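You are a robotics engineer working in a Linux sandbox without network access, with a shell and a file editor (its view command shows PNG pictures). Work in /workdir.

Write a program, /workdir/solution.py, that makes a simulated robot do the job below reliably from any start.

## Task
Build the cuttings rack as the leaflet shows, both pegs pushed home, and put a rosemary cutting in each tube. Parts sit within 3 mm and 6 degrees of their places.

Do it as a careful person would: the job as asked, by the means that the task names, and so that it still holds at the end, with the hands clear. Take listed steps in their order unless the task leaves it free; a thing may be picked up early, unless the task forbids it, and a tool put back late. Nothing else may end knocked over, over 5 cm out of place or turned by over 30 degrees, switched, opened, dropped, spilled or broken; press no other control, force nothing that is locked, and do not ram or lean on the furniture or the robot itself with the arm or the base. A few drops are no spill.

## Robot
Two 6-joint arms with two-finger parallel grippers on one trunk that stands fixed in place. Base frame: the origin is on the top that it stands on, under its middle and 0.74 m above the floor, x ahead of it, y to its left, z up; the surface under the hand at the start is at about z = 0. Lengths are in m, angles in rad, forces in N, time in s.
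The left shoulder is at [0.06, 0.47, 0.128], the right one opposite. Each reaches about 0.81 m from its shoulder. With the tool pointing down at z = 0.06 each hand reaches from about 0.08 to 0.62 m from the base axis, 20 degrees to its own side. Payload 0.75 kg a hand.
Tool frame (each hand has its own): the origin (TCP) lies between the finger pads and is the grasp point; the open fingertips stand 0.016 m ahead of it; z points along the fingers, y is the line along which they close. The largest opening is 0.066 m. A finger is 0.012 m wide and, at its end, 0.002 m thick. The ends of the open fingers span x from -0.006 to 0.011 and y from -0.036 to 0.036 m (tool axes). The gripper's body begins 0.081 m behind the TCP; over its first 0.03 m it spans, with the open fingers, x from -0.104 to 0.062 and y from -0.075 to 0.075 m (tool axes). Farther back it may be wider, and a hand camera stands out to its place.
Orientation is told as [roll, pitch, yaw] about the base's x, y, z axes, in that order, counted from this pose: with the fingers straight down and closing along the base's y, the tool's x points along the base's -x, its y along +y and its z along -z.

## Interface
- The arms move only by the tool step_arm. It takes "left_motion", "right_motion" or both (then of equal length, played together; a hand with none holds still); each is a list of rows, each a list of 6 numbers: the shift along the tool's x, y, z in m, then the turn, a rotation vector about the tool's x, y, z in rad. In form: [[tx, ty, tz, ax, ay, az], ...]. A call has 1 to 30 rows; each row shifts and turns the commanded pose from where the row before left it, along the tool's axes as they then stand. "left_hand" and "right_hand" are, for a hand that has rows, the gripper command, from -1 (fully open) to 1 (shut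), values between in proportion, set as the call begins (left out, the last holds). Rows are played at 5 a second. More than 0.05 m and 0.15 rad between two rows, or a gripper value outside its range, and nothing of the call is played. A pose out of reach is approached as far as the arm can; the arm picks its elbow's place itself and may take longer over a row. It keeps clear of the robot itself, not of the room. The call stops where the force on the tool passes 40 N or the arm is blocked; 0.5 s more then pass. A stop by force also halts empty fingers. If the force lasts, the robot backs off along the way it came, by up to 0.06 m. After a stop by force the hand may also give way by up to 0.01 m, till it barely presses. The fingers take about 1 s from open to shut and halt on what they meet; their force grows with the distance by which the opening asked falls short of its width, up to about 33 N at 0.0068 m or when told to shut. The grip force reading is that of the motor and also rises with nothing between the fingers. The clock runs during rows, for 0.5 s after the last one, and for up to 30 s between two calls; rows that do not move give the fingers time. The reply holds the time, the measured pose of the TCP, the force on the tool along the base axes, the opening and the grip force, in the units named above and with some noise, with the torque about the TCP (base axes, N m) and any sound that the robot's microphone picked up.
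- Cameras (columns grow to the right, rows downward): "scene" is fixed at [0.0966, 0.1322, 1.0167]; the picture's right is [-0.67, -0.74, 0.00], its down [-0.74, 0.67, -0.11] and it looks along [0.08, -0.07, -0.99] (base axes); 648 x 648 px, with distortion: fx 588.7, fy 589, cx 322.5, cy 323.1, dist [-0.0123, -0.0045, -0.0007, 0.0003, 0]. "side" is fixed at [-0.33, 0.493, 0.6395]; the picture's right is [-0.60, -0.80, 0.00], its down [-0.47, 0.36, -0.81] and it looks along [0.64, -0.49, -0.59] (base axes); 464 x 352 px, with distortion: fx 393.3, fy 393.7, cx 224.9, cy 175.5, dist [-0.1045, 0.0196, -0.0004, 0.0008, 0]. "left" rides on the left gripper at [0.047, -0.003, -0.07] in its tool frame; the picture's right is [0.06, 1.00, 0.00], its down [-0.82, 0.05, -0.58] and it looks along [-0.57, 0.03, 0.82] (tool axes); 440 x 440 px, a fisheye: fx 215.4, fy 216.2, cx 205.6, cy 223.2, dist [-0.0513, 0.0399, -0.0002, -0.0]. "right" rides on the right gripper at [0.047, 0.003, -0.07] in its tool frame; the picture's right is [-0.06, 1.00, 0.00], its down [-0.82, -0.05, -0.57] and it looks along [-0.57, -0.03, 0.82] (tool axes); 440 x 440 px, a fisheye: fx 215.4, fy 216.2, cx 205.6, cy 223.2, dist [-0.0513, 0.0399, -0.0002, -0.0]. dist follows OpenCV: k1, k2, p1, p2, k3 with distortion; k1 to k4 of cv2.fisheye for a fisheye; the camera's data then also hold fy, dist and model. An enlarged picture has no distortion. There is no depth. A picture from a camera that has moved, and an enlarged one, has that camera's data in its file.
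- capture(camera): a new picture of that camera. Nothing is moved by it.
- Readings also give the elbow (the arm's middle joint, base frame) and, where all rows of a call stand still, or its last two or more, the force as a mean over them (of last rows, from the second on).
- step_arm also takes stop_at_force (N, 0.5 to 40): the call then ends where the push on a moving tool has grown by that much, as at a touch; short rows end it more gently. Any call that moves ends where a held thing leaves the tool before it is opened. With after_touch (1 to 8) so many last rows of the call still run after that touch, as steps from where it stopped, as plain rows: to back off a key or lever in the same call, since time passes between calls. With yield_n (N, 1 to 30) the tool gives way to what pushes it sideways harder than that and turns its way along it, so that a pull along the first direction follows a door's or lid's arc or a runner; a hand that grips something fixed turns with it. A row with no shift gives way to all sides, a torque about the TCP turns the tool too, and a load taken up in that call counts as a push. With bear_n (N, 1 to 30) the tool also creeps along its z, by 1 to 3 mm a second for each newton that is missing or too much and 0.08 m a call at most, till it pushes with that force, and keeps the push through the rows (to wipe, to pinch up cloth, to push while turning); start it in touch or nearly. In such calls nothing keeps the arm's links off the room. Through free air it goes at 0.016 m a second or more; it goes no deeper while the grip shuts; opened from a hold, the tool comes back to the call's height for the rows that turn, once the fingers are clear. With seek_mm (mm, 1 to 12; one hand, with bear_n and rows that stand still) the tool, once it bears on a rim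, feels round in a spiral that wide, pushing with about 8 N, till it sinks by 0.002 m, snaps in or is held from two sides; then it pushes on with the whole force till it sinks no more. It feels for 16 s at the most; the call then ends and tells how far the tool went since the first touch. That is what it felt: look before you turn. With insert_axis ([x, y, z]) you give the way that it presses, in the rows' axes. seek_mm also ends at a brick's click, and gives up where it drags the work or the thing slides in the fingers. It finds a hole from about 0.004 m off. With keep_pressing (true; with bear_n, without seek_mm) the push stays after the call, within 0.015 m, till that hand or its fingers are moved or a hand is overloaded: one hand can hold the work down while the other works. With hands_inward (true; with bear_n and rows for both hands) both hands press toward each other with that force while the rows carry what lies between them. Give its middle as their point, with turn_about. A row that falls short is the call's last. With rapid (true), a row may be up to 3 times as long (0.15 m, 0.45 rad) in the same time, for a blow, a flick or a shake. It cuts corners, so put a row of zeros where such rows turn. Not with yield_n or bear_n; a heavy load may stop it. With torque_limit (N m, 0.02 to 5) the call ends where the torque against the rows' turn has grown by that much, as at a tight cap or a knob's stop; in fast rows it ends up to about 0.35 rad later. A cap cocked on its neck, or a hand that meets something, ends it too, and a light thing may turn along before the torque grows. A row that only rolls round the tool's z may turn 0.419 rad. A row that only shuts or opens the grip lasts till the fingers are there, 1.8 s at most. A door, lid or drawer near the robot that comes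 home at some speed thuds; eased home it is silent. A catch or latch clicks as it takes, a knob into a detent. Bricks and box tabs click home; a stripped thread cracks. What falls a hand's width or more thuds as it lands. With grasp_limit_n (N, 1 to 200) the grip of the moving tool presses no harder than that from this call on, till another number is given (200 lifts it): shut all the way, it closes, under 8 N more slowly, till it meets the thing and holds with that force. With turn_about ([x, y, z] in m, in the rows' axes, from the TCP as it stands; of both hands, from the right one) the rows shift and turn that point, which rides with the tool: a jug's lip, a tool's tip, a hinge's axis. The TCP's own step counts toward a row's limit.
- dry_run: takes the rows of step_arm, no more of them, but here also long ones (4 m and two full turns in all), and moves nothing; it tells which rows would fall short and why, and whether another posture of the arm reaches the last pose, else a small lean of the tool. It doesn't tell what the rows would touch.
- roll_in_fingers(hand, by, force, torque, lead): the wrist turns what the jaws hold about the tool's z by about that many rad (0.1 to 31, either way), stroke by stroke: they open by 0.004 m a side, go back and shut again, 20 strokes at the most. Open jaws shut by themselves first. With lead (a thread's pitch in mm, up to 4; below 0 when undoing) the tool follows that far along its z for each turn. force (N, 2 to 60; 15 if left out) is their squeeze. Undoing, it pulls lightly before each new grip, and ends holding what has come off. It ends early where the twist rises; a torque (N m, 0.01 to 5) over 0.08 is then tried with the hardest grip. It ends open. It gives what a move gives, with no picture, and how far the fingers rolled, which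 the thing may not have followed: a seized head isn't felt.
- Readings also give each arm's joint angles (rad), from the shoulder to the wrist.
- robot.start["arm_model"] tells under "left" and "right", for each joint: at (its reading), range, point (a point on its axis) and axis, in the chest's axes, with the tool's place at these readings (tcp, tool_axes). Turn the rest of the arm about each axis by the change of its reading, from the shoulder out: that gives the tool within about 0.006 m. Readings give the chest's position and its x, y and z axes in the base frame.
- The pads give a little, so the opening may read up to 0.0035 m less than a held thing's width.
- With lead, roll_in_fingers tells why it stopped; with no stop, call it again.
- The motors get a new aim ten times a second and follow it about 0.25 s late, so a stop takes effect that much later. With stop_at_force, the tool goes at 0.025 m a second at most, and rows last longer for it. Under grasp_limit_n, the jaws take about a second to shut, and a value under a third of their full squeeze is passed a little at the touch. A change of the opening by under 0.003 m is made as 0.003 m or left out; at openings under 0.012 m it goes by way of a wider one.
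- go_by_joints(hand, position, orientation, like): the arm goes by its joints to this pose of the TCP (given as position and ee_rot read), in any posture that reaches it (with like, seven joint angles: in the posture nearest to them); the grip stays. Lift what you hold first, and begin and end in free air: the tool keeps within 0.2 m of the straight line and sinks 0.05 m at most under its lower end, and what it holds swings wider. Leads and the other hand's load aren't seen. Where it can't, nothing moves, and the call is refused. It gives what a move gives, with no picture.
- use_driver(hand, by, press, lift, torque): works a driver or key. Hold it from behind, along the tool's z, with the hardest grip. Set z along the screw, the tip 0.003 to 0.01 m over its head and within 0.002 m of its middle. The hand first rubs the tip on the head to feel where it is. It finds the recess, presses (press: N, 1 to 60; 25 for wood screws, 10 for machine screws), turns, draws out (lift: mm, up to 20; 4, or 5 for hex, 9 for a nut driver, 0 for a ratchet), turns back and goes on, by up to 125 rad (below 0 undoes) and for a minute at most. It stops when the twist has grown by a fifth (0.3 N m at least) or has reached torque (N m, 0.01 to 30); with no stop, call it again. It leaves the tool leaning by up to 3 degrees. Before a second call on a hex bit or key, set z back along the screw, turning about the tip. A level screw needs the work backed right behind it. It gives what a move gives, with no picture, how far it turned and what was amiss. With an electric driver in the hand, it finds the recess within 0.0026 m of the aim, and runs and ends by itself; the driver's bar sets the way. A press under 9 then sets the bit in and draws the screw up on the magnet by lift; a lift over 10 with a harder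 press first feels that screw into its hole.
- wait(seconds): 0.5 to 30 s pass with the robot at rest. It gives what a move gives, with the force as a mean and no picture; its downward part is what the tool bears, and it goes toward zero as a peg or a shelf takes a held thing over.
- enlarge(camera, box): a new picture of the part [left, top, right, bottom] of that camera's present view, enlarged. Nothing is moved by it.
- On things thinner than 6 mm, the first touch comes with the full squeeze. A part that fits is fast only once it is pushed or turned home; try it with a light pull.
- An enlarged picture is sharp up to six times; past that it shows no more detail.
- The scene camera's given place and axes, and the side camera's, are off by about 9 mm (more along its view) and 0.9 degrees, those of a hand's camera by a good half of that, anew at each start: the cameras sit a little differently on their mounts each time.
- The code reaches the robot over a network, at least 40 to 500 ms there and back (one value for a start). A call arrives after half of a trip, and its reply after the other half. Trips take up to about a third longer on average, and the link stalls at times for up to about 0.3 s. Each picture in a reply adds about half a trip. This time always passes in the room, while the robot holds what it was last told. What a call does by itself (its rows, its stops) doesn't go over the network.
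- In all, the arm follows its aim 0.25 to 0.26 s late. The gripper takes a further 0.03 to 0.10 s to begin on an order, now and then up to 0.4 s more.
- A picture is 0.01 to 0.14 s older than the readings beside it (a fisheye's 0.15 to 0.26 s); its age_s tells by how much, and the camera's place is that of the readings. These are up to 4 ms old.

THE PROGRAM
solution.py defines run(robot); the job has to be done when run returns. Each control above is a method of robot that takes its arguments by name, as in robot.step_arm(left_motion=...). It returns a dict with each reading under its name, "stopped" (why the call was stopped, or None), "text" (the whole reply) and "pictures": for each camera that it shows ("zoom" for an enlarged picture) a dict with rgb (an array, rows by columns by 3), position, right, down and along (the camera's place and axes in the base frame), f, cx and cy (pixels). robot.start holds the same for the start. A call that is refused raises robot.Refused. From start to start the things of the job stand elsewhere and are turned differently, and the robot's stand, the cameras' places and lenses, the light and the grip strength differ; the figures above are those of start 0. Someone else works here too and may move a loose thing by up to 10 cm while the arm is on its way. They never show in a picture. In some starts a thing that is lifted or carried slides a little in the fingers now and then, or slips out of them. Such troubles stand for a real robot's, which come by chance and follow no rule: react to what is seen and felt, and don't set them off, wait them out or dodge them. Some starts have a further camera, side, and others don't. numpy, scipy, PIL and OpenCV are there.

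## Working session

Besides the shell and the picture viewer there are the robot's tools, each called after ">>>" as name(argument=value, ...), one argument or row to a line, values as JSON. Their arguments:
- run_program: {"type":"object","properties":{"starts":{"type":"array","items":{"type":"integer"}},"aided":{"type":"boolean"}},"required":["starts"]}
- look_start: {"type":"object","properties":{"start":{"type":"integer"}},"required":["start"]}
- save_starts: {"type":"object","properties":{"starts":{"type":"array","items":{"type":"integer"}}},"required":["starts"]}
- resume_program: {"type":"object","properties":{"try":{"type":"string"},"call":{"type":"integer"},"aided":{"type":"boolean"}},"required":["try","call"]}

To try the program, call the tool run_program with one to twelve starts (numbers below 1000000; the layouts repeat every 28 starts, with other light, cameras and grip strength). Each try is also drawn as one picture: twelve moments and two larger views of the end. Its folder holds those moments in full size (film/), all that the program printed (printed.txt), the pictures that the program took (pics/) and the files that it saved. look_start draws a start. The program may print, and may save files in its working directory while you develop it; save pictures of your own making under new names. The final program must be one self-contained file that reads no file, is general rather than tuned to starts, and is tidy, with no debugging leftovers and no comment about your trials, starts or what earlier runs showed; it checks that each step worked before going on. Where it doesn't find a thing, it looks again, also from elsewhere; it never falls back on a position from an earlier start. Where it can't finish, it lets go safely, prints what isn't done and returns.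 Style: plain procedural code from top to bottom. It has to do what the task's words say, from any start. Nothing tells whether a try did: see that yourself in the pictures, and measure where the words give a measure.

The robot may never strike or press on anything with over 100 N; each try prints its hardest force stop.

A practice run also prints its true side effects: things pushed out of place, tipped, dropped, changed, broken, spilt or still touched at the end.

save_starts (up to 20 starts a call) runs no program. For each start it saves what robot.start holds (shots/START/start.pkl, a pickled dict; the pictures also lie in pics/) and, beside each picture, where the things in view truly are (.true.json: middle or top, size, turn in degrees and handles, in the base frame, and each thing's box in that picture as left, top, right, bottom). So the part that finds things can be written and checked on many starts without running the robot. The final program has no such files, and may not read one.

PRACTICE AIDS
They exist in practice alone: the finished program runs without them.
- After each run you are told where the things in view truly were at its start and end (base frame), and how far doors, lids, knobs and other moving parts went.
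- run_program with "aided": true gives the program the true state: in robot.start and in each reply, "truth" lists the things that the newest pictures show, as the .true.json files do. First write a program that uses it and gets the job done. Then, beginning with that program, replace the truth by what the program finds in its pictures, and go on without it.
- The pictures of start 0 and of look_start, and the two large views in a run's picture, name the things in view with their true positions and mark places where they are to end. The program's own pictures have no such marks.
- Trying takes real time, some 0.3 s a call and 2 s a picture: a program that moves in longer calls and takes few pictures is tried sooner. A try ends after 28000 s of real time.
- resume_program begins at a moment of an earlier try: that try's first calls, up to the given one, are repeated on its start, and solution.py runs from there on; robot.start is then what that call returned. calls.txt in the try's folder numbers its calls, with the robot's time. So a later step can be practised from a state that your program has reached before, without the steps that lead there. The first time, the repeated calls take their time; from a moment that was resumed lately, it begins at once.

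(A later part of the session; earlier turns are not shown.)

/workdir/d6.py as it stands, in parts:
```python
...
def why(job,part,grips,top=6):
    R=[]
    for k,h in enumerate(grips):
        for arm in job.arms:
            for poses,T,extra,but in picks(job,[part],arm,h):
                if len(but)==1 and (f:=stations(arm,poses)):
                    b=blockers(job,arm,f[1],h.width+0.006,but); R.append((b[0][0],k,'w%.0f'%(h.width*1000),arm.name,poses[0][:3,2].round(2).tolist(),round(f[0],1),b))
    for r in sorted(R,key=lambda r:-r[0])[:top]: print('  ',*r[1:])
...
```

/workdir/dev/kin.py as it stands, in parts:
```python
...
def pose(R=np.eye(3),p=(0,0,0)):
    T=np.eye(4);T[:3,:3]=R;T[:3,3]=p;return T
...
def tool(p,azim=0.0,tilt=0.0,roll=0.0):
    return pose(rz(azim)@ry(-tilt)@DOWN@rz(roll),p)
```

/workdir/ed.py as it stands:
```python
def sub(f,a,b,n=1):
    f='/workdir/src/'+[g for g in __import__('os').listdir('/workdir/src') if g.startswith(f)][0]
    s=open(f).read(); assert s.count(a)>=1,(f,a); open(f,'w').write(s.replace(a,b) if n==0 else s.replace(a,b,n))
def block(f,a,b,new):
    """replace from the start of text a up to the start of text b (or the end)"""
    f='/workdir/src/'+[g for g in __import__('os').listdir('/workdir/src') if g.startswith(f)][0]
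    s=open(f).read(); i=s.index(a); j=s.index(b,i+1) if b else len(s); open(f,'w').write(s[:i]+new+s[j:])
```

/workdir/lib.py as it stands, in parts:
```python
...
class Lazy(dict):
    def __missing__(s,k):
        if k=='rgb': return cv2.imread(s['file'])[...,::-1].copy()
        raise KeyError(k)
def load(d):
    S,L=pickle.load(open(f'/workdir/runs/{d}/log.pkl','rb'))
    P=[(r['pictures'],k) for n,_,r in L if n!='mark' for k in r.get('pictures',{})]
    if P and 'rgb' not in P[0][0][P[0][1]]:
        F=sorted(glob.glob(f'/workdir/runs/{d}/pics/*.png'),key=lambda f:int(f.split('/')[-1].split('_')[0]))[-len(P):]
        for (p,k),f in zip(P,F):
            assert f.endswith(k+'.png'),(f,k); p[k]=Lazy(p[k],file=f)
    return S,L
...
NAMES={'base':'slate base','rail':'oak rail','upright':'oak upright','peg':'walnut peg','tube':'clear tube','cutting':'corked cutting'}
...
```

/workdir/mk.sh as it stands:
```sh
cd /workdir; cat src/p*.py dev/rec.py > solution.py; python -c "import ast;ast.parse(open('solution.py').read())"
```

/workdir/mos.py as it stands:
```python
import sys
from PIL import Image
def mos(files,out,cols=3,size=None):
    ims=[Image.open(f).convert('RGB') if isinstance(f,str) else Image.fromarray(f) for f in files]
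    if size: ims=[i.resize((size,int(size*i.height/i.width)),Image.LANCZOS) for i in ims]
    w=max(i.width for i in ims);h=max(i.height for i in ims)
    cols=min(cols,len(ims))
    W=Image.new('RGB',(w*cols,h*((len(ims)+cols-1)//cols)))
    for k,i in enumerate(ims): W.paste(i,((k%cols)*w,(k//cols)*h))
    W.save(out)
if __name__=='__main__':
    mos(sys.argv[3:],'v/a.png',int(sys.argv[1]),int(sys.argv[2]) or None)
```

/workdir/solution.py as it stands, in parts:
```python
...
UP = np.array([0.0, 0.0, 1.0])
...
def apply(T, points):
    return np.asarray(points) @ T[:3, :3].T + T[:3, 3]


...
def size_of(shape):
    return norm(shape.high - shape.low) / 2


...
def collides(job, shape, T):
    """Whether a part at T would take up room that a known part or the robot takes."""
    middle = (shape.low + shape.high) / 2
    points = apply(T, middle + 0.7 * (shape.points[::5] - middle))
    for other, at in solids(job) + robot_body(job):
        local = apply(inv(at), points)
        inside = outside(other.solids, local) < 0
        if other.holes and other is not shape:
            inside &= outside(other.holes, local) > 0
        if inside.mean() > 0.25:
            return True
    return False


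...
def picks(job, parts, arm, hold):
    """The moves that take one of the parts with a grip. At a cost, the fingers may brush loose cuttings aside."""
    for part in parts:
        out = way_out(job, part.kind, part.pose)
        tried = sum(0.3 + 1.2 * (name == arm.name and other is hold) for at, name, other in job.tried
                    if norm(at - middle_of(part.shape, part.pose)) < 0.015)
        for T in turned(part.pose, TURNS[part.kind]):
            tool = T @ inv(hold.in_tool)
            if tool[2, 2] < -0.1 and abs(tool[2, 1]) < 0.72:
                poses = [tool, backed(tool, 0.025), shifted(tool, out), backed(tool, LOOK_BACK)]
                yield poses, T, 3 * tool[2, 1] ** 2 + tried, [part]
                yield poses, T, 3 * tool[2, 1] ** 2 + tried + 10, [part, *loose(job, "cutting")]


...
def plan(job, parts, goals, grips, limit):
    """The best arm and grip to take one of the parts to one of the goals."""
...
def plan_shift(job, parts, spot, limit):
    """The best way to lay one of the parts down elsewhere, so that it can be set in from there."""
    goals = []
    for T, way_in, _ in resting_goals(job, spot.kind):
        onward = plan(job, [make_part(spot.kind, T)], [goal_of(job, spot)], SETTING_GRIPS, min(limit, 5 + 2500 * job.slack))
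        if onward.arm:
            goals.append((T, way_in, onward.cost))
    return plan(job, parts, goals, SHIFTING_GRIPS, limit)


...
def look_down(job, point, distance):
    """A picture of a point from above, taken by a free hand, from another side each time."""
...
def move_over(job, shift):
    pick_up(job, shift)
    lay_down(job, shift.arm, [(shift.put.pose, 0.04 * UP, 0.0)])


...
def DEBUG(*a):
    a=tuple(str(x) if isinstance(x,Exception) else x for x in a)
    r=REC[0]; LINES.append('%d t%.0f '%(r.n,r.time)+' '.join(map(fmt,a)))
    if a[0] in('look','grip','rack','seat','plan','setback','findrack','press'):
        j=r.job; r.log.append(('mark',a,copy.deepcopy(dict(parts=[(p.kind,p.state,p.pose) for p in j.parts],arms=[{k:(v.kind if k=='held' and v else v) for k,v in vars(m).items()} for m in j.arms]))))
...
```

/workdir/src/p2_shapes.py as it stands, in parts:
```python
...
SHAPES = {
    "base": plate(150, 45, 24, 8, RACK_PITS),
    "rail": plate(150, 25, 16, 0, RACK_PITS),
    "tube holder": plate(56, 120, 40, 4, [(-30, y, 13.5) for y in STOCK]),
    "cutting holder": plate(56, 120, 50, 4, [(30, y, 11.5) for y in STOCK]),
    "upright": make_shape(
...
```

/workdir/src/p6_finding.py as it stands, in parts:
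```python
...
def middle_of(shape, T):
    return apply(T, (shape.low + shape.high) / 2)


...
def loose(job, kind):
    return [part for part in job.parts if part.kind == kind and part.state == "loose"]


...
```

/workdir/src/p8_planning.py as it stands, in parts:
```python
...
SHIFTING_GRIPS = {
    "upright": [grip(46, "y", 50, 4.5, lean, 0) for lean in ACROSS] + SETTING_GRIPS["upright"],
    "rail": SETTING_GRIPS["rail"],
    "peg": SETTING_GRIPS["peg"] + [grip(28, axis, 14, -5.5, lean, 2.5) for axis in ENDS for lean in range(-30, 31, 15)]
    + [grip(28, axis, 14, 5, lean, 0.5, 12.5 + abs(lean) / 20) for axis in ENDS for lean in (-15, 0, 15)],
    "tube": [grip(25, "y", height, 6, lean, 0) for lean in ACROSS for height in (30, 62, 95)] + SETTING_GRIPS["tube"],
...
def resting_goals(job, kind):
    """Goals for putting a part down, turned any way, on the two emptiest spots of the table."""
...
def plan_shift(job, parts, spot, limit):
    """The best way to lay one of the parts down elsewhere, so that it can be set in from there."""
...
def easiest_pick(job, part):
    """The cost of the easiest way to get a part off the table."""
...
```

```bash
cd /workdir; sed -n '806,829p;856,869p;936,949p;1131,1158p;1341,1354p' runs/027_start65/debug.txt | cut -c1-170; sed -n '893,897p' runs/027_start65/calls.txt | cut -c1-200
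```

```text
864 t1581 bring 7.00 T [ 0.64  1.04 -1.77] [-1.77  1.23] [ 1.06 -4.02  3.41]
865 t1581 grip tube [0.6, 0.37] [0.22 0.12 0.28] [-0.03  1.5   0.01]
866 t1583 bring 3.00 T [-1.42  0.66 -2.19] [-2.19  1.56] [-0.14 -2.41  1.89]
867 t1583 grip tube [0.5, 0.36] [-2.42 -0.02 -2.23] [-0.1   0.97  0.1 ]
868 t1585 bring -2.00 T [ 1.79 -0.51  5.21] [5.21 1.87] [ 0.14 -0.28  7.4 ]
869 t1585 grip tube [0.58, 0.35] [2.85 0.12 1.5 ] [ 0.03  1.7  -0.05]
874 t1591 rack 0.80 464 [ 0.52 -0.28  0.17  0.02  0.01 -0.07]
874 t1591 seat tube [0.57, 0.42, 0.46, 0.35] [ 0.63 -1.19 -3.51] [ 0.01 -0.26  0.  ]
879 t1605 rack 0.77 477 [-0.34  0.8  -0.51 -0.02  0.03 -0.17]
879 t1605 seat tube [0.51, 0.35, 0.27, 0.32] [ 1.2   0.15 -1.81] [-0.05  0.42  0.  ]
879 t1605 plan cutting 0.00 right 0.92 75.00 None
883 t1618 look cutting 0.62 [ 0.83  0.45 -0.08] [0.09 0.21 0.06]
886 t1622 look cutting 0.59 [-0.25 -0.7  -0.09] [-0.17 -0.39 -0.21]
889 t1627 arrive [ 0.89  0.74 -0.51]
890 t1629 closed 28.10
892 t1630 grip cutting [0.71, 0.75] [-0.31  0.07 -2.86] [0.15 0.33 0.55]
894 t1638 grip cutting [0.78, 0.78] [-0.16 -0.02  0.28] [0.04 0.27 0.14]
894 t1638 rack 0.70 88 [ 0.57 -0.78 -0.35  0.    0.    0.04]
894 t1638 taker 0.41 104 [ 0.81  0.7  -0.05  0.    0.    0.  ]
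895 t1641 bring 22.00 F [ 1.25  1.72 15.84] [15.85  2.25] [0.6  3.64 9.1 ]
896 t1641 grip cutting [0.6, 0.78] [ 5.75  0.09 -1.66] [0.04 1.19 0.12]
896 t1641 rack 0.80 92 [-0.1  -0.11 -0.41  0.    0.01 -0.12]
896 t1641 taker 0.35 99 [ 0.91  0.3  -0.11  0.    0.   -0.  ]
897 t1643 setback the right arm was stopped: stopped in row 6 (right hand): the held thing left the tool; the commanded pose is now the measured one
923 t1720 plan cutting 0.00 right 2.01 45.00 None
927 t1732 look cutting 0.57 [-0.17 -0.31 -0.04] [ 0.01 -0.04  0.61]
930 t1736 look cutting 0.55 [0.04 0.23 0.02] [-0.04  0.3  -0.6 ]
933 t1741 arrive [ 0.22  0.42 -0.4 ]
934 t1743 closed 27.70
936 t1745 grip cutting [0.39, 0.59, 0.23, 0.13, 0.19, 0.26, 0.59, 0.59, 0.59, 0.31, 0.33, 0.26, 0.36, 0.2, 0.26] [ 1.4  -0.01 -1.99] [  0.83 -22.83  -0.55]
939 t1757 grip cutting [0.53, 0.52, 0.37, 0.25, 0.23, 0.15, 0.29, 0.52, 0.53, 0.5, 0.3, 0.3, 0.31, 0.31, 0.26] [0.13 0.03 0.  ] [ 1.07  0.32 -0.43]
939 t1757 rack 0.71 212 [-0.21  0.06 -0.14  0.    0.01  0.06]
939 t1757 taker 0.43 103 [-0.7   0.01 -0.05  0.01  0.01  0.  ]
940 t1761 bring 22.00 F [-0.39 -3.51 22.03] [22.04  3.62] [ 7.93 -0.4   9.7 ]
941 t1761 grip cutting [0.71, 0.7] [-0.15  0.17 -0.4 ] [-0.28  1.65  0.14]
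941 t1761 rack 0.72 161 [-0.22  0.04  0.11  0.01  0.   -0.28]
941 t1761 taker 0.43 100 [-0.75 -0.26 -0.08  0.01  0.01  0.  ]
942 t1763 setback the right arm was stopped: stopped in row 6 (right hand): the held thing left the tool; the commanded pose is now the measured one
1006 t1918 plan cutting 0.00 right 0.29 60.00 None
1011 t1935 look cutting 0.66 [-0.24  0.31  0.1 ] [-0.03  0.01  0.04]
1014 t1939 look cutting 0.66 [ 0.08  0.16 -0.03] [ 0.   -0.   -0.24]
1017 t1944 arrive [-0.43 -0.45 -0.34]
1018 t1946 closed 28.10
1020 t1948 grip cutting [0.68, 0.71] [ 2.62  0.02 -0.1 ] [0.25 0.36 0.44]
1022 t1955 grip cutting [0.75, 0.76] [-0.02  0.07  0.06] [ 0.02 -0.31  0.04]
1022 t1955 rack 0.70 128 [ 0.5   0.39  0.04 -0.01 -0.01  0.23]
1022 t1955 taker 0.49 104 [-0.49  0.19 -0.03  0.02  0.01  0.  ]
1023 t1958 bring 22.00 F [-1.99 -0.11 14.66] [14.67  2.29] [-0.71 -1.89 11.1 ]
1024 t1958 grip cutting [0.51, 0.72] [ 5.83  0.06 -2.86] [ 0.09 -5.63  0.19]
1024 t1958 rack 0.72 89 [-0.27 -0.51  0.05 -0.01 -0.02 -0.22]
1024 t1958 taker 0.47 101 [-0.91  0.59 -0.08  0.01  0.    0.  ]
1025 t1960 setback the right arm was stopped: stopped in row 7 (right hand): the held thing left the tool; the commanded pose is now the measured one
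1152 t2335 plan cutting 0.00 left 0.33 60.00 None
1155 t2343 look cutting 0.51 [-0.12  0.46  0.03] [0.07 0.12 1.36]
1158 t2347 look cutting 0.60 [0.34 0.21 0.11] [-0.05 -0.08 -0.44]
1161 t2352 arrive [ 0.13 -1.21 -0.36]
1162 t2354 closed 28.10
1164 t2356 grip cutting [0.65, 0.65] [-0.79  0.04 -0.45] [0.14 0.2  0.24]
1166 t2362 grip cutting [0.76, 0.77] [-0.24  0.08  0.32] [ 0.03 -0.2   0.04]
1166 t2362 rack 0.67 401 [ 0.32 -0.2  -0.31  0.    0.01 -0.01]
1166 t2362 taker 0.51 92 [ 0.33  0.58 -0.09  0.    0.01  0.  ]
1167 t2365 bring 22.00 F [-6.06  0.97  6.7 ] [6.7  6.32] [-1.62 -2.3  11.2 ]
1168 t2365 grip cutting [0.46, 0.53, 0.33, 0.37, 0.43, 0.65, 0.77, 0.77, 0.54, 0.17, 0.2, 0.09, 0.28, 0.24, 0.31] [12.22 -0.05 -2.87] [ -0.17 -21.97  -0.5 ]
1168 t2365 rack 0.46 384 [ 4.29  0.25 -0.2   0.01  0.02 -0.44]
1168 t2365 taker 0.32 97 [ 1.46  0.46 -0.07  0.    0.01  0.  ]
1169 t2370 bring 17.00 F [-0.77  3.9  -7.81] [-7.81  4.22] [-0.28  2.43  1.5 ]
1170 t2371 bring 13.00 F [-0.8   1.48 -2.8 ] [-2.8  1.8] [ 1.21  0.14 -0.4 ]
1171 t2373 bring 22.00 F [-1.55  1.28 -4.71] [-4.71  2.18] [-0.7  0.6 -3.8]
1172 t2374 bring 17.00 F [-1.43 -0.16 -0.81] [-0.81  1.46] [-2.37  5.49  1.7 ]
1173 t2376 bring 13.00 F [-0.03 -0.15 -0.69] [-0.69  0.16] [-0.99  3.84  1.  ]
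1174 t2378 bring 7.00 T [-0.41 -0.74  2.  ] [2.  0.9] [ 1.6  -0.41  4.3 ]
1175 t2379 bring 3.00 T [-0.56 -1.17  6.04] [6.04 1.44] [ 0.9  -1.06  7.2 ]
1176 t2379 grip cutting [0.38, 0.85] [ 2.63 -0.08 -2.01] [ -0.01 -22.17   0.1 ]
1176 t2379 caught cutting 13.23
1177 t2383 bring 22.00 T [ 6.7  -1.    6.81] [6.81 6.8 ] [ 8.7  -1.98  7.1 ]
1178 t2383 grip cutting [0.83, 0.83] [ 0.08  0.05 -0.08] [-0.02 -0.04  0.09]
1178 t2383 rack 0.47 135 [-4.02 -1.17  2.35  0.   -0.02  0.75]
1178 t2383 taker 0.36 95 [ 0.4  -0.33 -0.3  -0.01  0.   -0.  ]
1179 t2385 bring 17.00 F [13.79 -3.17 10.12] [10.13 14.09] [17.71 -7.26 14.69]
1179 t2385 setback the cutting has met something short of its place
1336 t2772 plan cutting 0.00 left 0.16 60.00 None
1340 t2785 look cutting 0.68 [-0.15  0.5   0.36] [-0.   -0.28 -0.38]
1343 t2789 look cutting 0.71 [-0.6   0.51 -0.23] [0.   0.21 0.15]
1346 t2794 arrive [0.67 1.04 0.27]
1347 t2796 closed 28.10
1349 t2798 grip cutting [0.71, 0.71] [-0.34 -0.05  0.13] [ 0.02 -0.26  0.04]
1351 t2804 grip cutting [0.74, 0.77] [-0.74  0.15  1.08] [ 0.06 -0.11  0.11]
1351 t2804 rack 0.64 363 [ 0.62  0.93 -0.01 -0.01 -0.    0.08]
1351 t2804 taker 0.41 101 [ 0.75 -0.35 -0.08 -0.    0.01 -0.  ]
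1352 t2806 bring 22.00 F [-2.23 -1.22  8.94] [8.94 2.66] [ 0.49 -2.22 11.3 ]
1353 t2806 grip cutting [0.49, 0.73] [10.62 -0.02 -6.09] [-0.1  -1.85 -0.18]
1353 t2806 rack 0.67 327 [-0.34  0.37 -0.52 -0.   -0.02 -0.12]
1353 t2806 taker 0.44 103 [ 0.59 -0.9  -0.03 -0.01  0.   -0.  ]
1354 t2809 setback the left arm was stopped: stopped in row 6 (left hand): the held thing left the tool; the commanded pose is now the measured one
893 1638.4 s step_arm
894 1638.5 s capture
895 1641.1 s step_arm
896 1641.2 s capture
897 1643.2 s step_arm
```

View /workdir/runs/027_start65/film.png

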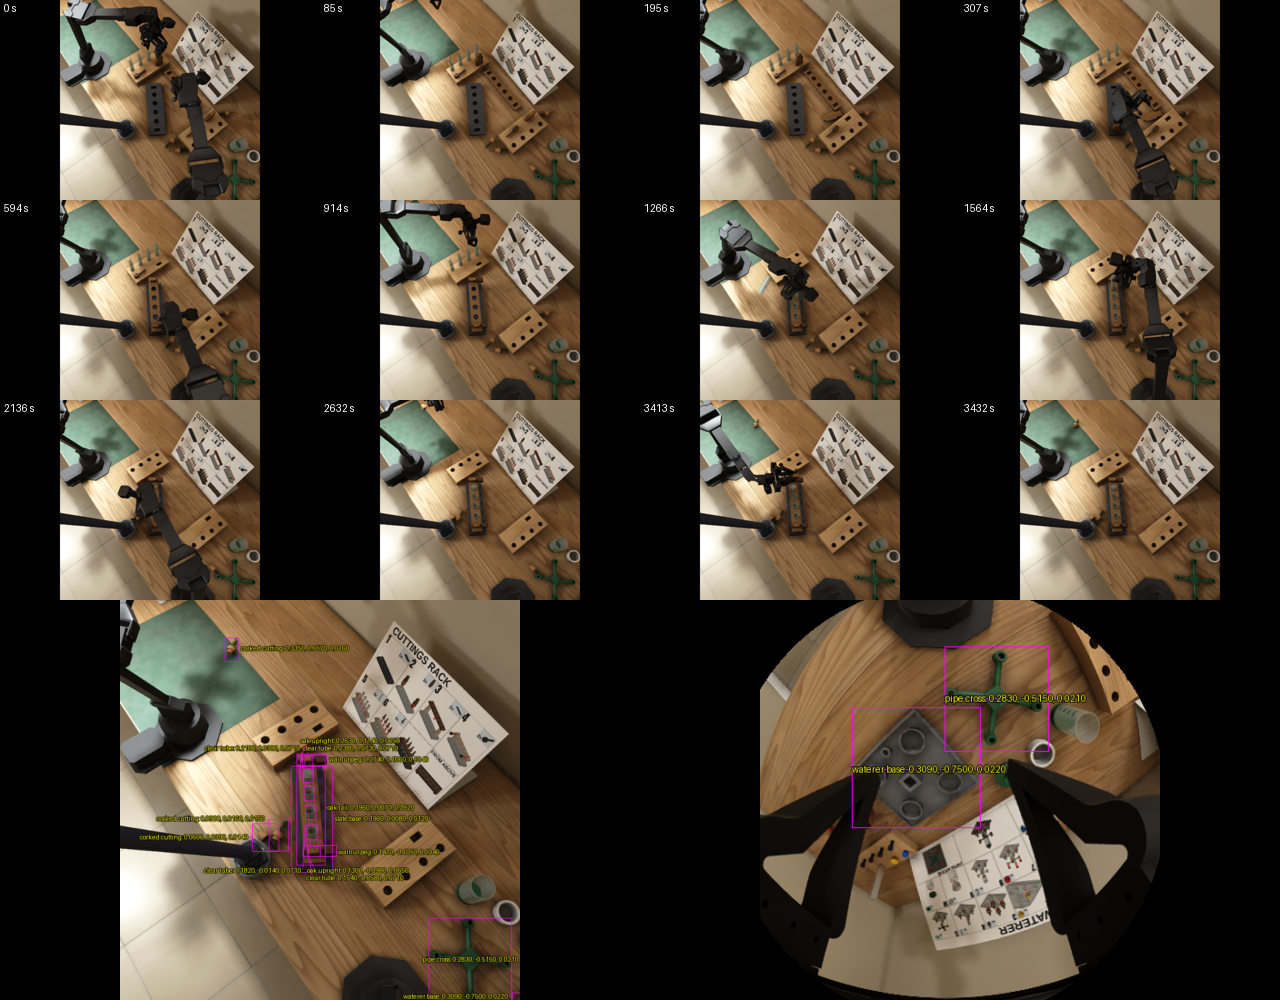

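```bash
cd /workdir; cat > k1.py <<'E'
from lib import *
def truths(d):
    S,L=pickle.load(open(f'/workdir/runs/{d}/log.pkl','rb')); n=0; out=[]
    for name,k,r in L:
        if name!='mark':
            n+=1
            if r.get('truth'): out.append((n,r['truth']))
    return out
if __name__=='__main__':
  for d,kind in (('027_start65','tube'),('027_start56','tube'),('027_start58','tube'),('027_start59','upright'),('027_start61','upright'),('027_start63','upright')):
    print(d,[(t['centre'],t['tilt'],t['yaw']) for t in truths(d)[-1][1] if t['name']==NAMES[kind]])
E
python k1.py; for d in 56 59 61 63; do echo $d; grep -n "setback\|DROP\|locate\|look tube\|look upright" runs/027_start$d/debug.txt | cut -c1-150 | grep -v "can be gripped" | tail -9; done
```

```text
027_start65 [([0.238, 0.073, 0.071], 180, -170.0), ([0.21, 0.03, 0.071], 0, -121.0), ([0.182, -0.014, 0.071], 0, -137.0), ([0.154, -0.058, 0.071], 0, -151.0)]
027_start56 [([0.207, 0.156, 0.071], 0, -141.0), ([0.177, 0.114, 0.071], 0, -156.0), ([0.146, 0.072, 0.071], 0, -156.0), ([0.336, 0.269, 0.013], 90, 84.0)]
027_start58 [([0.236, 0.205, 0.071], 0, -117.0), ([0.252, 0.155, 0.071], 0, -122.0), ([0.268, 0.106, 0.071], 0, -131.0), ([0.284, 0.056, 0.071], 0, -177.0)]
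027_start59 [([0.256, -0.075, 0.065], 0, -90.0), ([0.566, -0.155, 0.008], 90, -43.0)]
027_start61 [([0.263, 0.165, 0.028], 82, -91.0), ([0.119, -0.102, 0.065], 0, 60.0)]
027_start63 [([0.353, 0.025, 0.021], 90, -180.0), ([0.273, -0.228, 0.065], 0, -94.0)]
56
376:441 t837 locate tube 0.23 [  36.08 -535.36  115.92]
377:451 t858 locate tube 0.28 [167.39 434.07  86.29]
378:464 t896 locate tube 0.39 [390.68  90.07   1.48]
383:472 t924 look tube 0.49 [ 1.09 -0.7   0.05] [ 0.17 -0.06  0.  ]
384:475 t927 look tube 0.52 [ 0.96 -0.57  0.02] [-0.45 -0.27 -0.  ]
416:511 t979 look tube 0.58 [0.87 0.91 0.19] [ 0.2  -0.11 -0.01]
417:514 t983 look tube 0.67 [ 1.23 -1.06  0.15] [-0.33 -0.39 -0.  ]
451:552 t1036 look tube 0.50 [ 3.79 -1.37 -0.04] [-0.13 -0.89  0.01]
452:555 t1040 look tube 0.68 [-1.12  0.69  0.32] [-0.24 -0.1  -0.  ]
59
61:47 t151 look upright 0.58 [-0.19  0.09  0.27] [-0.15  0.15 -0.07]
62:50 t154 look upright 0.66 [-0.07 -0.83  0.27] [-0.41  0.03 -0.1 ]
66:57 t166 DROP upright [ 363.32 -160.67  104.67]
67:59 t169 setback test drop
88:76 t216 locate upright 0.58 [ 601.85 -197.49    7.72]
94:85 t242 locate cutting 0.11 [ 446.98 -253.23   14.43]
95:94 t265 locate cutting 0.00 [ 398.04 -178.45   45.07]
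103:98 t290 look upright 0.68 [0.31 0.6  0.31] [ 0.12 -0.14  0.24]
104:101 t294 look upright 0.75 [-0.4  -0.39  0.07] [-0.14  0.08 -0.3 ]
61
118:163 t431 locate upright 0.27 [138.08 249.93  15.67]
119:172 t452 locate upright 0.44 [357.67 180.96  10.13]
149:181 t493 locate peg 0.74 [111.34 239.7   10.01]
158:198 t553 setback the upright is not where it seemed to be
180:217 t607 locate upright 0.44 [313.64 153.24  17.64]
181:228 t638 locate upright 0.00 [ 83.44 434.91  80.08]
182:238 t671 locate upright 0.36 [311.3  186.71  65.01]
221:252 t736 setback the upright is not where it seemed to be
244:268 t782 locate upright 0.61 [314.93 151.95  20.58]
63
80:77 t196 look upright 0.67 [-0.14  0.75  0.21] [ 0.37  0.23 -0.65]
81:80 t200 look upright 0.75 [ 0.25 -0.52 -0.2 ] [-0.24 -0.03  0.17]
85:87 t212 DROP upright [349.47  99.18  82.45]
86:89 t215 setback test drop
107:105 t263 locate upright 0.54 [348.63  92.73  22.06]
108:115 t293 locate upright 0.00 [ 76.72 457.93  55.38]
109:125 t322 locate upright 0.00 [  25.01 -500.21   97.94]
110:135 t353 locate upright 0.00 [ 404.57 -309.66   15.16]
111:144 t378 locate upright 0.00 [  28.35 -457.11   18.05]
```

```bash
cd /workdir; for f in runs/0[012]*/debug.txt; do n=$(grep -c " closed " $f); e=$(grep "left the tool\|slipped out\|not in the fingers" $f | awk '{print $1}' | tr '\n' ' '); [ -n "$e" ] && echo "$f picks $n: $e"; done; cat runs/0[012]*/debug.txt | grep -c " closed "; sed -n '163,169p' runs/027_start65/debug.txt | cut -c1-200; ls shots | head -40 | tr '\n' ' '; ls shots/0 shots/0/pics; ls runs/025_start55 runs/026_start55
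```

```text
runs/021_start29/debug.txt picks 19: 652 
runs/023_start29/debug.txt picks 6: 587 686 
runs/027_start65/debug.txt picks 31: 145 897 942 1025 1068 1127 1235 1280 1354 1404 1444 1488 1567 
437
132 t314 plan upright 2.00 None 30.00 None ('right', np.float64(14.784859319386719), 46.0, array([ 3.5,  0. , 11.5]))
135 t321 look upright 0.75 [ 0.37  0.11 -0.46] [-0.02 -0.2  -0.12]
138 t324 look upright 0.73 [-0.07  0.4  -0.07] [ 0.16 -0.4  -0.19]
141 t329 arrive [ 0.42  0.27 -0.14]
142 t330 closed 45.00
144 t332 grip upright [0.75, 0.75] [ 0.05  0.03 -0.29] [ 0.19 -0.68  0.22]
145 t337 setback the right arm was stopped: stopped in row 9 (right hand): the held thing left the tool; the commanded pose is now the measured one
0 1 10 11 12 13 14 15 16 17 18 19 2 20 21 22 23 24 25 26 27 3 4 5 6 7 8 9 shots/0:
pics
start.pkl

shots/0/pics:
000_left.json
000_left.png
000_left.true.json
000_right.json
000_right.png
000_right.true.json
000_scene.json
000_scene.png
000_scene.true.json
000_side.json
000_side.png
000_side.true.json
runs/025_start55:
calls.txt
debug.txt
film.png
job.pkl
log.pkl
printed.txt
solution.py

runs/026_start55:
calls.txt
debug.txt
film.png
job.pkl
log.pkl
printed.txt
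solution.py
```

```bash
cd /workdir; grep -B7 "left the tool\|slipped out\|not in the fingers" runs/021_start29/debug.txt runs/023_start29/debug.txt | cut -c18-190; cat > k2.py <<'E'
from lib import *
import json
ims=[]
for n in (0,3,7,12,20,25):
    for cam in ('left','side'):
        try: T=json.load(open(f'shots/{n}/pics/000_{cam}.true.json'))
        except Exception: continue
        T=T if isinstance(T,list) else T.get('things',T.get('truth'))
        im=cv2.imread(f'shots/{n}/pics/000_{cam}.png')[...,::-1]
        B=np.array([t['box'] for t in T if t['name']=='clear tube'])
        if len(B)>1:
            l,t=B[:,:2].min(0)-5; r,b=B[:,2:].max(0)+5; s=max(r-l,b-t); ims.append(cv2.resize(im[max(0,int(t)):int(t+s),max(0,int(l)):int(l+s)],(300,300),interpolation=cv2.INTER_CUBIC))
mos(ims[:8],'v/a.png',4)
E
python k2.py; grep -v "^[0-9]* t[0-9]* \(learn\|bring\)" runs/025_start55/debug.txt | grep -c .; grep -h " grip " runs/02[15]*/debug.txt | wc -l
```

```text
debug.txt-638 t1138 seat cutting [0.6, 0.48, 0.46] [ 0.31  0.5  -0.05] [-0.01 -0.01  0.  ]
debug.txt-638 t1138 plan cutting None 30.00 None ('right', np.float64(2.56616325978708))
debug.txt-642 t1158 look cutting 0.72 [ 0.67  2.6  -0.19] [ 0.05 -0.01  1.49]
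debug.txt-645 t1162 look cutting 0.73 [ 0.1  -0.26 -0.11] [-0.14  0.03  0.26]
debug.txt-648 t1168 arrive [-0.48  0.38  0.15]
debug.txt-649 t1169 closed 13.50
debug.txt-651 t1171 grip cutting [0.78, 0.78] [ 0.04 -0.17  0.39] [ 0.44  0.01 -0.2 ]
debug.txt:652 t1180 setback the right arm was stopped: stopped in row 29 (right hand): the held thing left the tool; the commanded pose is now the measured one

debug.txt-574 t0 plan cutting right 5.45 90.00 ('right', np.float64(1.8080562238593039))
debug.txt-577 t991 look cutting 0.74 [0.   0.69 0.06] [-0.06  0.02 -0.52]
debug.txt-580 t996 look cutting 0.66 [-0.15 -0.27  0.22] [-0.22  0.06 -0.49]
debug.txt-583 t1001 arrive [-0.43  0.16 -0.16]
debug.txt-584 t1002 closed 23.40
debug.txt-586 t1004 grip cutting [0.75, 0.76] [ 1.85 -0.04  0.6 ] [ 0.16 -0.   -0.16]
debug.txt:587 t1011 setback the right arm was stopped: stopped in row 19 (right hand): the held thing left the tool; the commanded pose is now the measured one

debug.txt-673 t1210 seat cutting [0.6, 0.52, 0.42] [-0.17  0.57 -0.05] [-0.02 -0.01  0.  ]
debug.txt-673 t1210 plan cutting None 30.00 None ('right', np.float64(12.475207732975958))
debug.txt-676 t1224 look cutting 0.69 [0.36 0.47 0.11] [-0.05  0.25  0.27]
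debug.txt-679 t1229 look cutting 0.65 [-0.08 -0.03 -0.09] [ 0.05 -0.25  0.21]
debug.txt-682 t1234 arrive [ 0.09  0.67 -0.2 ]
debug.txt-683 t1236 closed 13.50
debug.txt-685 t1238 grip cutting [0.73, 0.74] [-0.28 -0.09  0.08] [-0.22  0.    0.07]
debug.txt:686 t1245 setback the right arm was stopped: stopped in row 15 (right hand): the held thing left the tool; the commanded pose is now the measured one
521
1371Traceback (most recent call last):
  File "/workdir/k2.py", line 10, in <module>
    B=np.array([t['box'] for t in T if t['name']=='clear tube'])
                ~^^^^^^^
KeyError: 'box'
```

View /workdir/v/a.png

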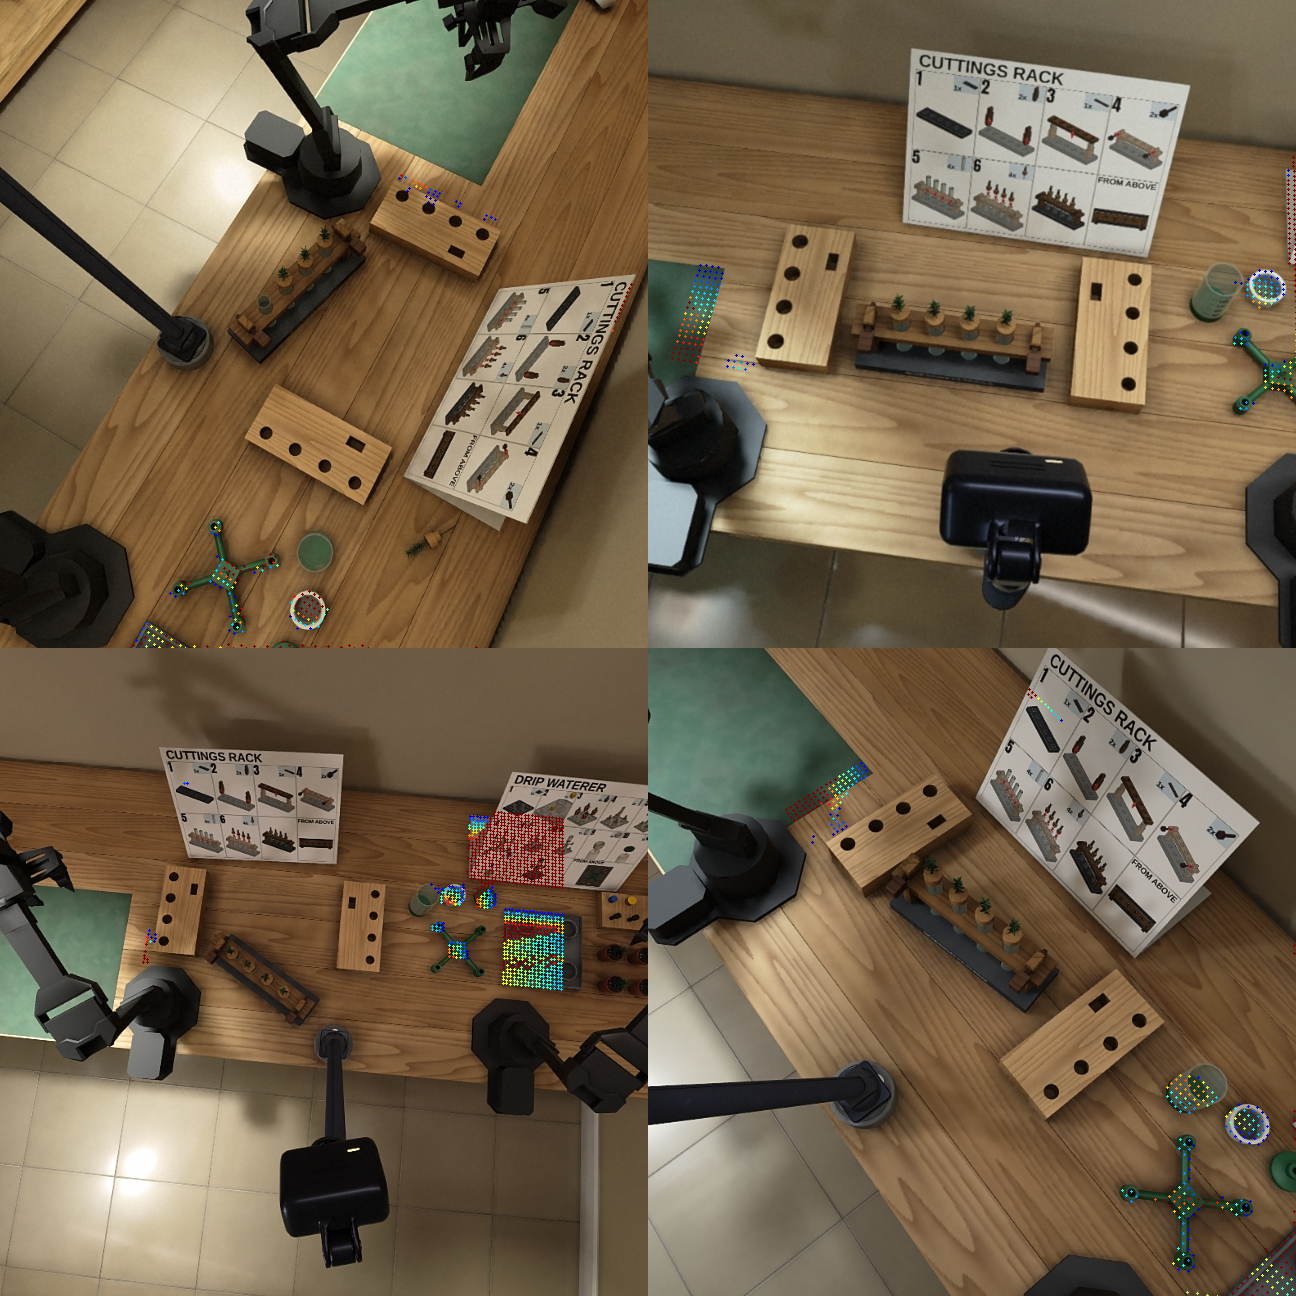

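```bash
cd /workdir; python - <<'E'
s=open('lib.py').read()
s=s.replace("if k=='rgb': return cv2.imread(s['file'])[...,::-1].copy()","if k=='rgb': return cv2.imread(s['file'])[...,::-1].copy() if s['file'] else np.zeros((440,440,3),np.uint8)")
s=s.replace("""        for (p,k),f in zip(P,F):
            assert f.endswith(k+'.png'),(f,k);""","""        for (p,k),f in zip(P,F or [None]*len(P)):
            assert not f or f.endswith(k+'.png'),(f,k);""")
open('lib.py','w').write(s)
E
cat > k3.py <<'E'
from d6 import *
def last_job(d):
    J=pickle.load(open(f'runs/{d}/job.pkl','rb')); J.tried=[]
    for p in J.parts: p.shape=SHAPES[p.kind]
    return J
if __name__=='__main__':
  for d,kind in (('027_start56','tube'),('027_start59','upright'),('027_start61','upright'),('027_start63','upright')):
    job=last_job(d); job.slack=0.004; spot=[s for s in job.places if s.kind==kind and not s.part][0]
    for p in loose(job,kind):
        print(d,p.pose[:3,3],middle_of(p.shape,p.pose),'z',p.pose[:3,2],'x',p.pose[:3,0],'easiest',easiest_pick(job,p)); why(job,p,SHIFTING_GRIPS[kind],3)
        sh=plan_shift(job,[p],spot,30); print('  shift',sh.arm and sh.cost, len(resting_goals(job,kind)))
E
python k3.py
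```

```text
027_start56 [0.391 0.09  0.001] [0.391 0.028 0.002] z [ 0.009 -1.     0.002] x [ 0.01  -0.002 -1.   ] easiest 20.0
   39 w25 left [0.01, -0.0, -1.0] 1.3 [(np.float64(-5.0), 'table', 'p0', [-2, 17, 16]), (np.float64(19.3), 'cutting holder', 'p0', [50, 0, -80])]
   39 w25 right [0.01, -0.0, -1.0] 0.3 [(np.float64(-5.0), 'table', 'p0', [-2, 17, 16]), (np.float64(19.3), 'cutting holder', 'p0', [50, 0, -80])]
   8 w25 left [0.01, -0.0, -1.0] 0.4 [(np.float64(-5.5), 'table', 'p0', [10, -18, 16]), (np.float64(22.1), 'peg', 'p0', [210, -140, -245])]
  shift None 30
027_start59 [ 0.602 -0.197  0.008] [ 0.561 -0.159  0.009] z [-0.73   0.684  0.016] x [-0.027 -0.005 -1.   ] easiest 20.0
   22 w46 right [0.34, -0.35, -0.87] 0.7 [(np.float64(-51.4), 'leaflet', 'p0', [8, 63, -89]), (np.float64(1.5), 'table', 'p0', [10, 28, 16])]
   4 w46 right [0.34, -0.35, -0.87] 0.7 [(np.float64(-52.0), 'leaflet', 'p1', [-8, -63, -89]), (np.float64(0.1), 'table', 'p0', [-2, -28, 16])]
   5 w46 right [0.34, -0.35, -0.87] 0.8 [(np.float64(-52.6), 'leaflet', 'p1', [8, 63, -89]), (np.float64(0.1), 'table', 'p0', [10, 28, 16])]
  shift None 19
027_start61 [0.315 0.152 0.021] [0.26  0.161 0.028] z [-0.978  0.161  0.133] x [ 0.03   0.74  -0.672] easiest 20.0
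   11 w16 left [0.74, -0.47, -0.48] 1.1 [(np.float64(-13.9), 'tube holder', 'p0', [5, -28, -16]), (np.float64(-12.8), 'peg', 'p1', [0, 0, -130])]
   10 w16 left [0.55, -0.58, -0.61] 1.9 [(np.float64(-15.0), 'tube holder', 'p0', [5, -28, -16]), (np.float64(-1.6), 'tube', 'p1', [50, 0, -80])]
   14 w16 left [0.89, -0.32, -0.32] 1.8 [(np.float64(-18.2), 'peg', 'p0', [8, 63, -89]), (np.float64(-14.6), 'tube holder', 'p0', [-4, 28, -16])]
  shift None 36
027_start63 [0.349 0.093 0.022] [0.351 0.036 0.023] z [ 0.035 -0.999  0.009] x [-0.159 -0.015 -0.987] easiest 2.9075890500142094
   24 w46 left [-0.16, -0.01, -0.99] 0.8 [(np.float64(-1.9), 'rail', 'p0', [-2, -28, 16]), (np.float64(-1.5), 'base', 'p0', [-3, 26, 16])]
   23 w46 right [-0.16, 0.24, -0.96] 0.0 [(np.float64(-3.2), 'rail', 'p0', [10, -28, 16]), (np.float64(-2.8), 'base', 'p0', [10, 26, 16])]
   2 w46 left [-0.16, -0.01, -0.99] 0.2 [(np.float64(-3.5), 'rail', 'p0', [9, 28, 16]), (np.float64(-3.1), 'base', 'p0', [9, -26, 16])]
  shift None 44
```

```bash
cd /workdir; python - <<'E'
from ed import *
sub('p6','''    """Whether a part at T would take up room that a known part or the robot takes."""
''','''    """Whether a part at T would take up room that the table, the robot or a known part takes."""
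    if apply(T, shape.corners)[:, 2].min() < -5 * job.height_doubt and size_of(shape) < 0.1:
        return True
''')
sub('p8','''    goals = []
    for T, way_in, _ in resting_goals(job, spot.kind):
        onward = plan(job, [make''','''    goals, then = [], Record(**{**vars(job), "parts": [part for part in job.parts if part is not parts[0]]})
    for T, way_in, _ in resting_goals(job, spot.kind):
        onward = plan(then, [make''')
sub('p8','abs(tool[2, 1]) < 0.72','abs(tool[2, 1]) < 0.8')
E
python k3.py | grep -v "^   "; grep -h "bring" runs/02[157]*/debug.txt | awk '$5=="F"{k=$4; gsub(/[\[\]]/," "); if(($4==22||$4==28||$4==49||$4==56||$4==104)&&$9>5) print}' | cut -c1-100 | head -30
cat > dev/x9.py <<'E'
def work(job):
    rng=np.random.default_rng(int(abs(job.robot.start['left_position'][1])*1e4))
    for k in range(2):
        parts=[p for p in loose(job,'tube') if p.pose[2,2]>0.9]
        goals=[g for g in resting_goals(job,'tube') if abs(g[0][2,2])<0.5]
        sh=plan(job,parts,[goals[i] for i in rng.permutation(len(goals))[:6]],SHIFTING_GRIPS,20.0)
        if not sh.arm: continue
        move_over(job,sh); part=sh.pick.parts[0]
        for d in (0.26,0.26,0.26): look_down(job,middle_of(part.shape,part.pose),d); DEBUG('press','view',d,part.pose)
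        for z in (0,0.125):
            for _ in range(2): look_down(job,apply(part.pose,UP*z),0.16); DEBUG('press','view',z,part.pose)
E
sh mk.sh; cat dev/x9.py >> solution.py
```

```text
027_start56 [0.391 0.09  0.001] [0.391 0.028 0.002] z [ 0.009 -1.     0.002] x [ 0.01  -0.002 -1.   ] easiest 20.0
  shift None 30
027_start59 [ 0.602 -0.197  0.008] [ 0.561 -0.159  0.009] z [-0.73   0.684  0.016] x [-0.027 -0.005 -1.   ] easiest 20.0
  shift None 19
027_start61 [0.315 0.152 0.021] [0.26  0.161 0.028] z [-0.978  0.161  0.133] x [ 0.03   0.74  -0.672] easiest 20.0
  shift None 36
027_start63 [0.349 0.093 0.022] [0.351 0.036 0.023] z [ 0.035 -0.999  0.009] x [-0.159 -0.015 -0.987] easiest 2.9075890500142094
  shift None 44
419 t814 bring 104.00 F   3.6   0.69 11.53   11.53  3.66    6.63  1.69 14.5  
512 t991 bring 104.00 F   0.9  -0.85  6.67   6.67 1.24    7.05 -0.49  3.9  
117 t281 bring 49.00 F  -0.09  1.72  4.38   5.52 1.93   6.53 2.22 0.5  
129 t268 bring 49.00 F  0.41 0.4  5.21   6.15 0.6     5.33  2.42 -0.6  
176 t365 bring 49.00 F  -0.48  0.02  5.73   5.91 0.52    3.44  5.31 -0.3  
176 t400 bring 49.00 F  -0.68  0.22  4.65   6.68 0.73    6.7   1.62 -0.5  
638 t1201 bring 22.00 F  -1.81 -2.53  6.37   6.37 3.22    0.27 -0.57  1.8  
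240 t536 bring 49.00 F  0.44 0.48 5.42   6.45 0.68   7.26 1.71 0.   
895 t1641 bring 22.00 F   1.25  1.72 15.84   15.85  2.25   0.6  3.64 9.1  
940 t1761 bring 22.00 F  -0.39 -3.51 22.03   22.04  3.62    7.93 -0.4   9.7  
1023 t1958 bring 22.00 F  -1.99 -0.11 14.66   14.67  2.29   -0.71 -1.89 11.1  
1066 t2071 bring 22.00 F  -1.66  1.53 18.12   18.13  2.55   -0.52  2.08 10.4  
1125 t2256 bring 22.00 F  -2.5   1.79 16.12   16.12  3.39    0.01 -0.57 10.2  
1167 t2365 bring 22.00 F  -6.06  0.97  6.7    6.7  6.32   -1.62 -2.3  11.2  
1233 t2503 bring 22.00 F  -3.42 -0.2  16.24   16.25  3.66   -0.79  3.23 11.3  
1278 t2618 bring 22.00 F   0.28  6.6  12.47   12.47  6.92   -1.4  2.3 10.5 
1352 t2806 bring 22.00 F  -2.23 -1.22  8.94   8.94 2.66    0.49 -2.22 11.3  
1402 t2950 bring 22.00 F  -2.5  -2.62 11.44   11.44  3.92   -0.14 -1.71 11.4  
1442 t3069 bring 22.00 F  -2.29  1.42 16.84   16.84  2.96    0.52  1.19 11.5  
1486 t3200 bring 22.00 F  -2.78 -2.63 11.74   11.74  4.13    0.1  -1.42 11.1  
1565 t3417 bring 22.00 F  -2.34  1.   11.96   11.97  2.87   -0.57  1.52 10.8  
```

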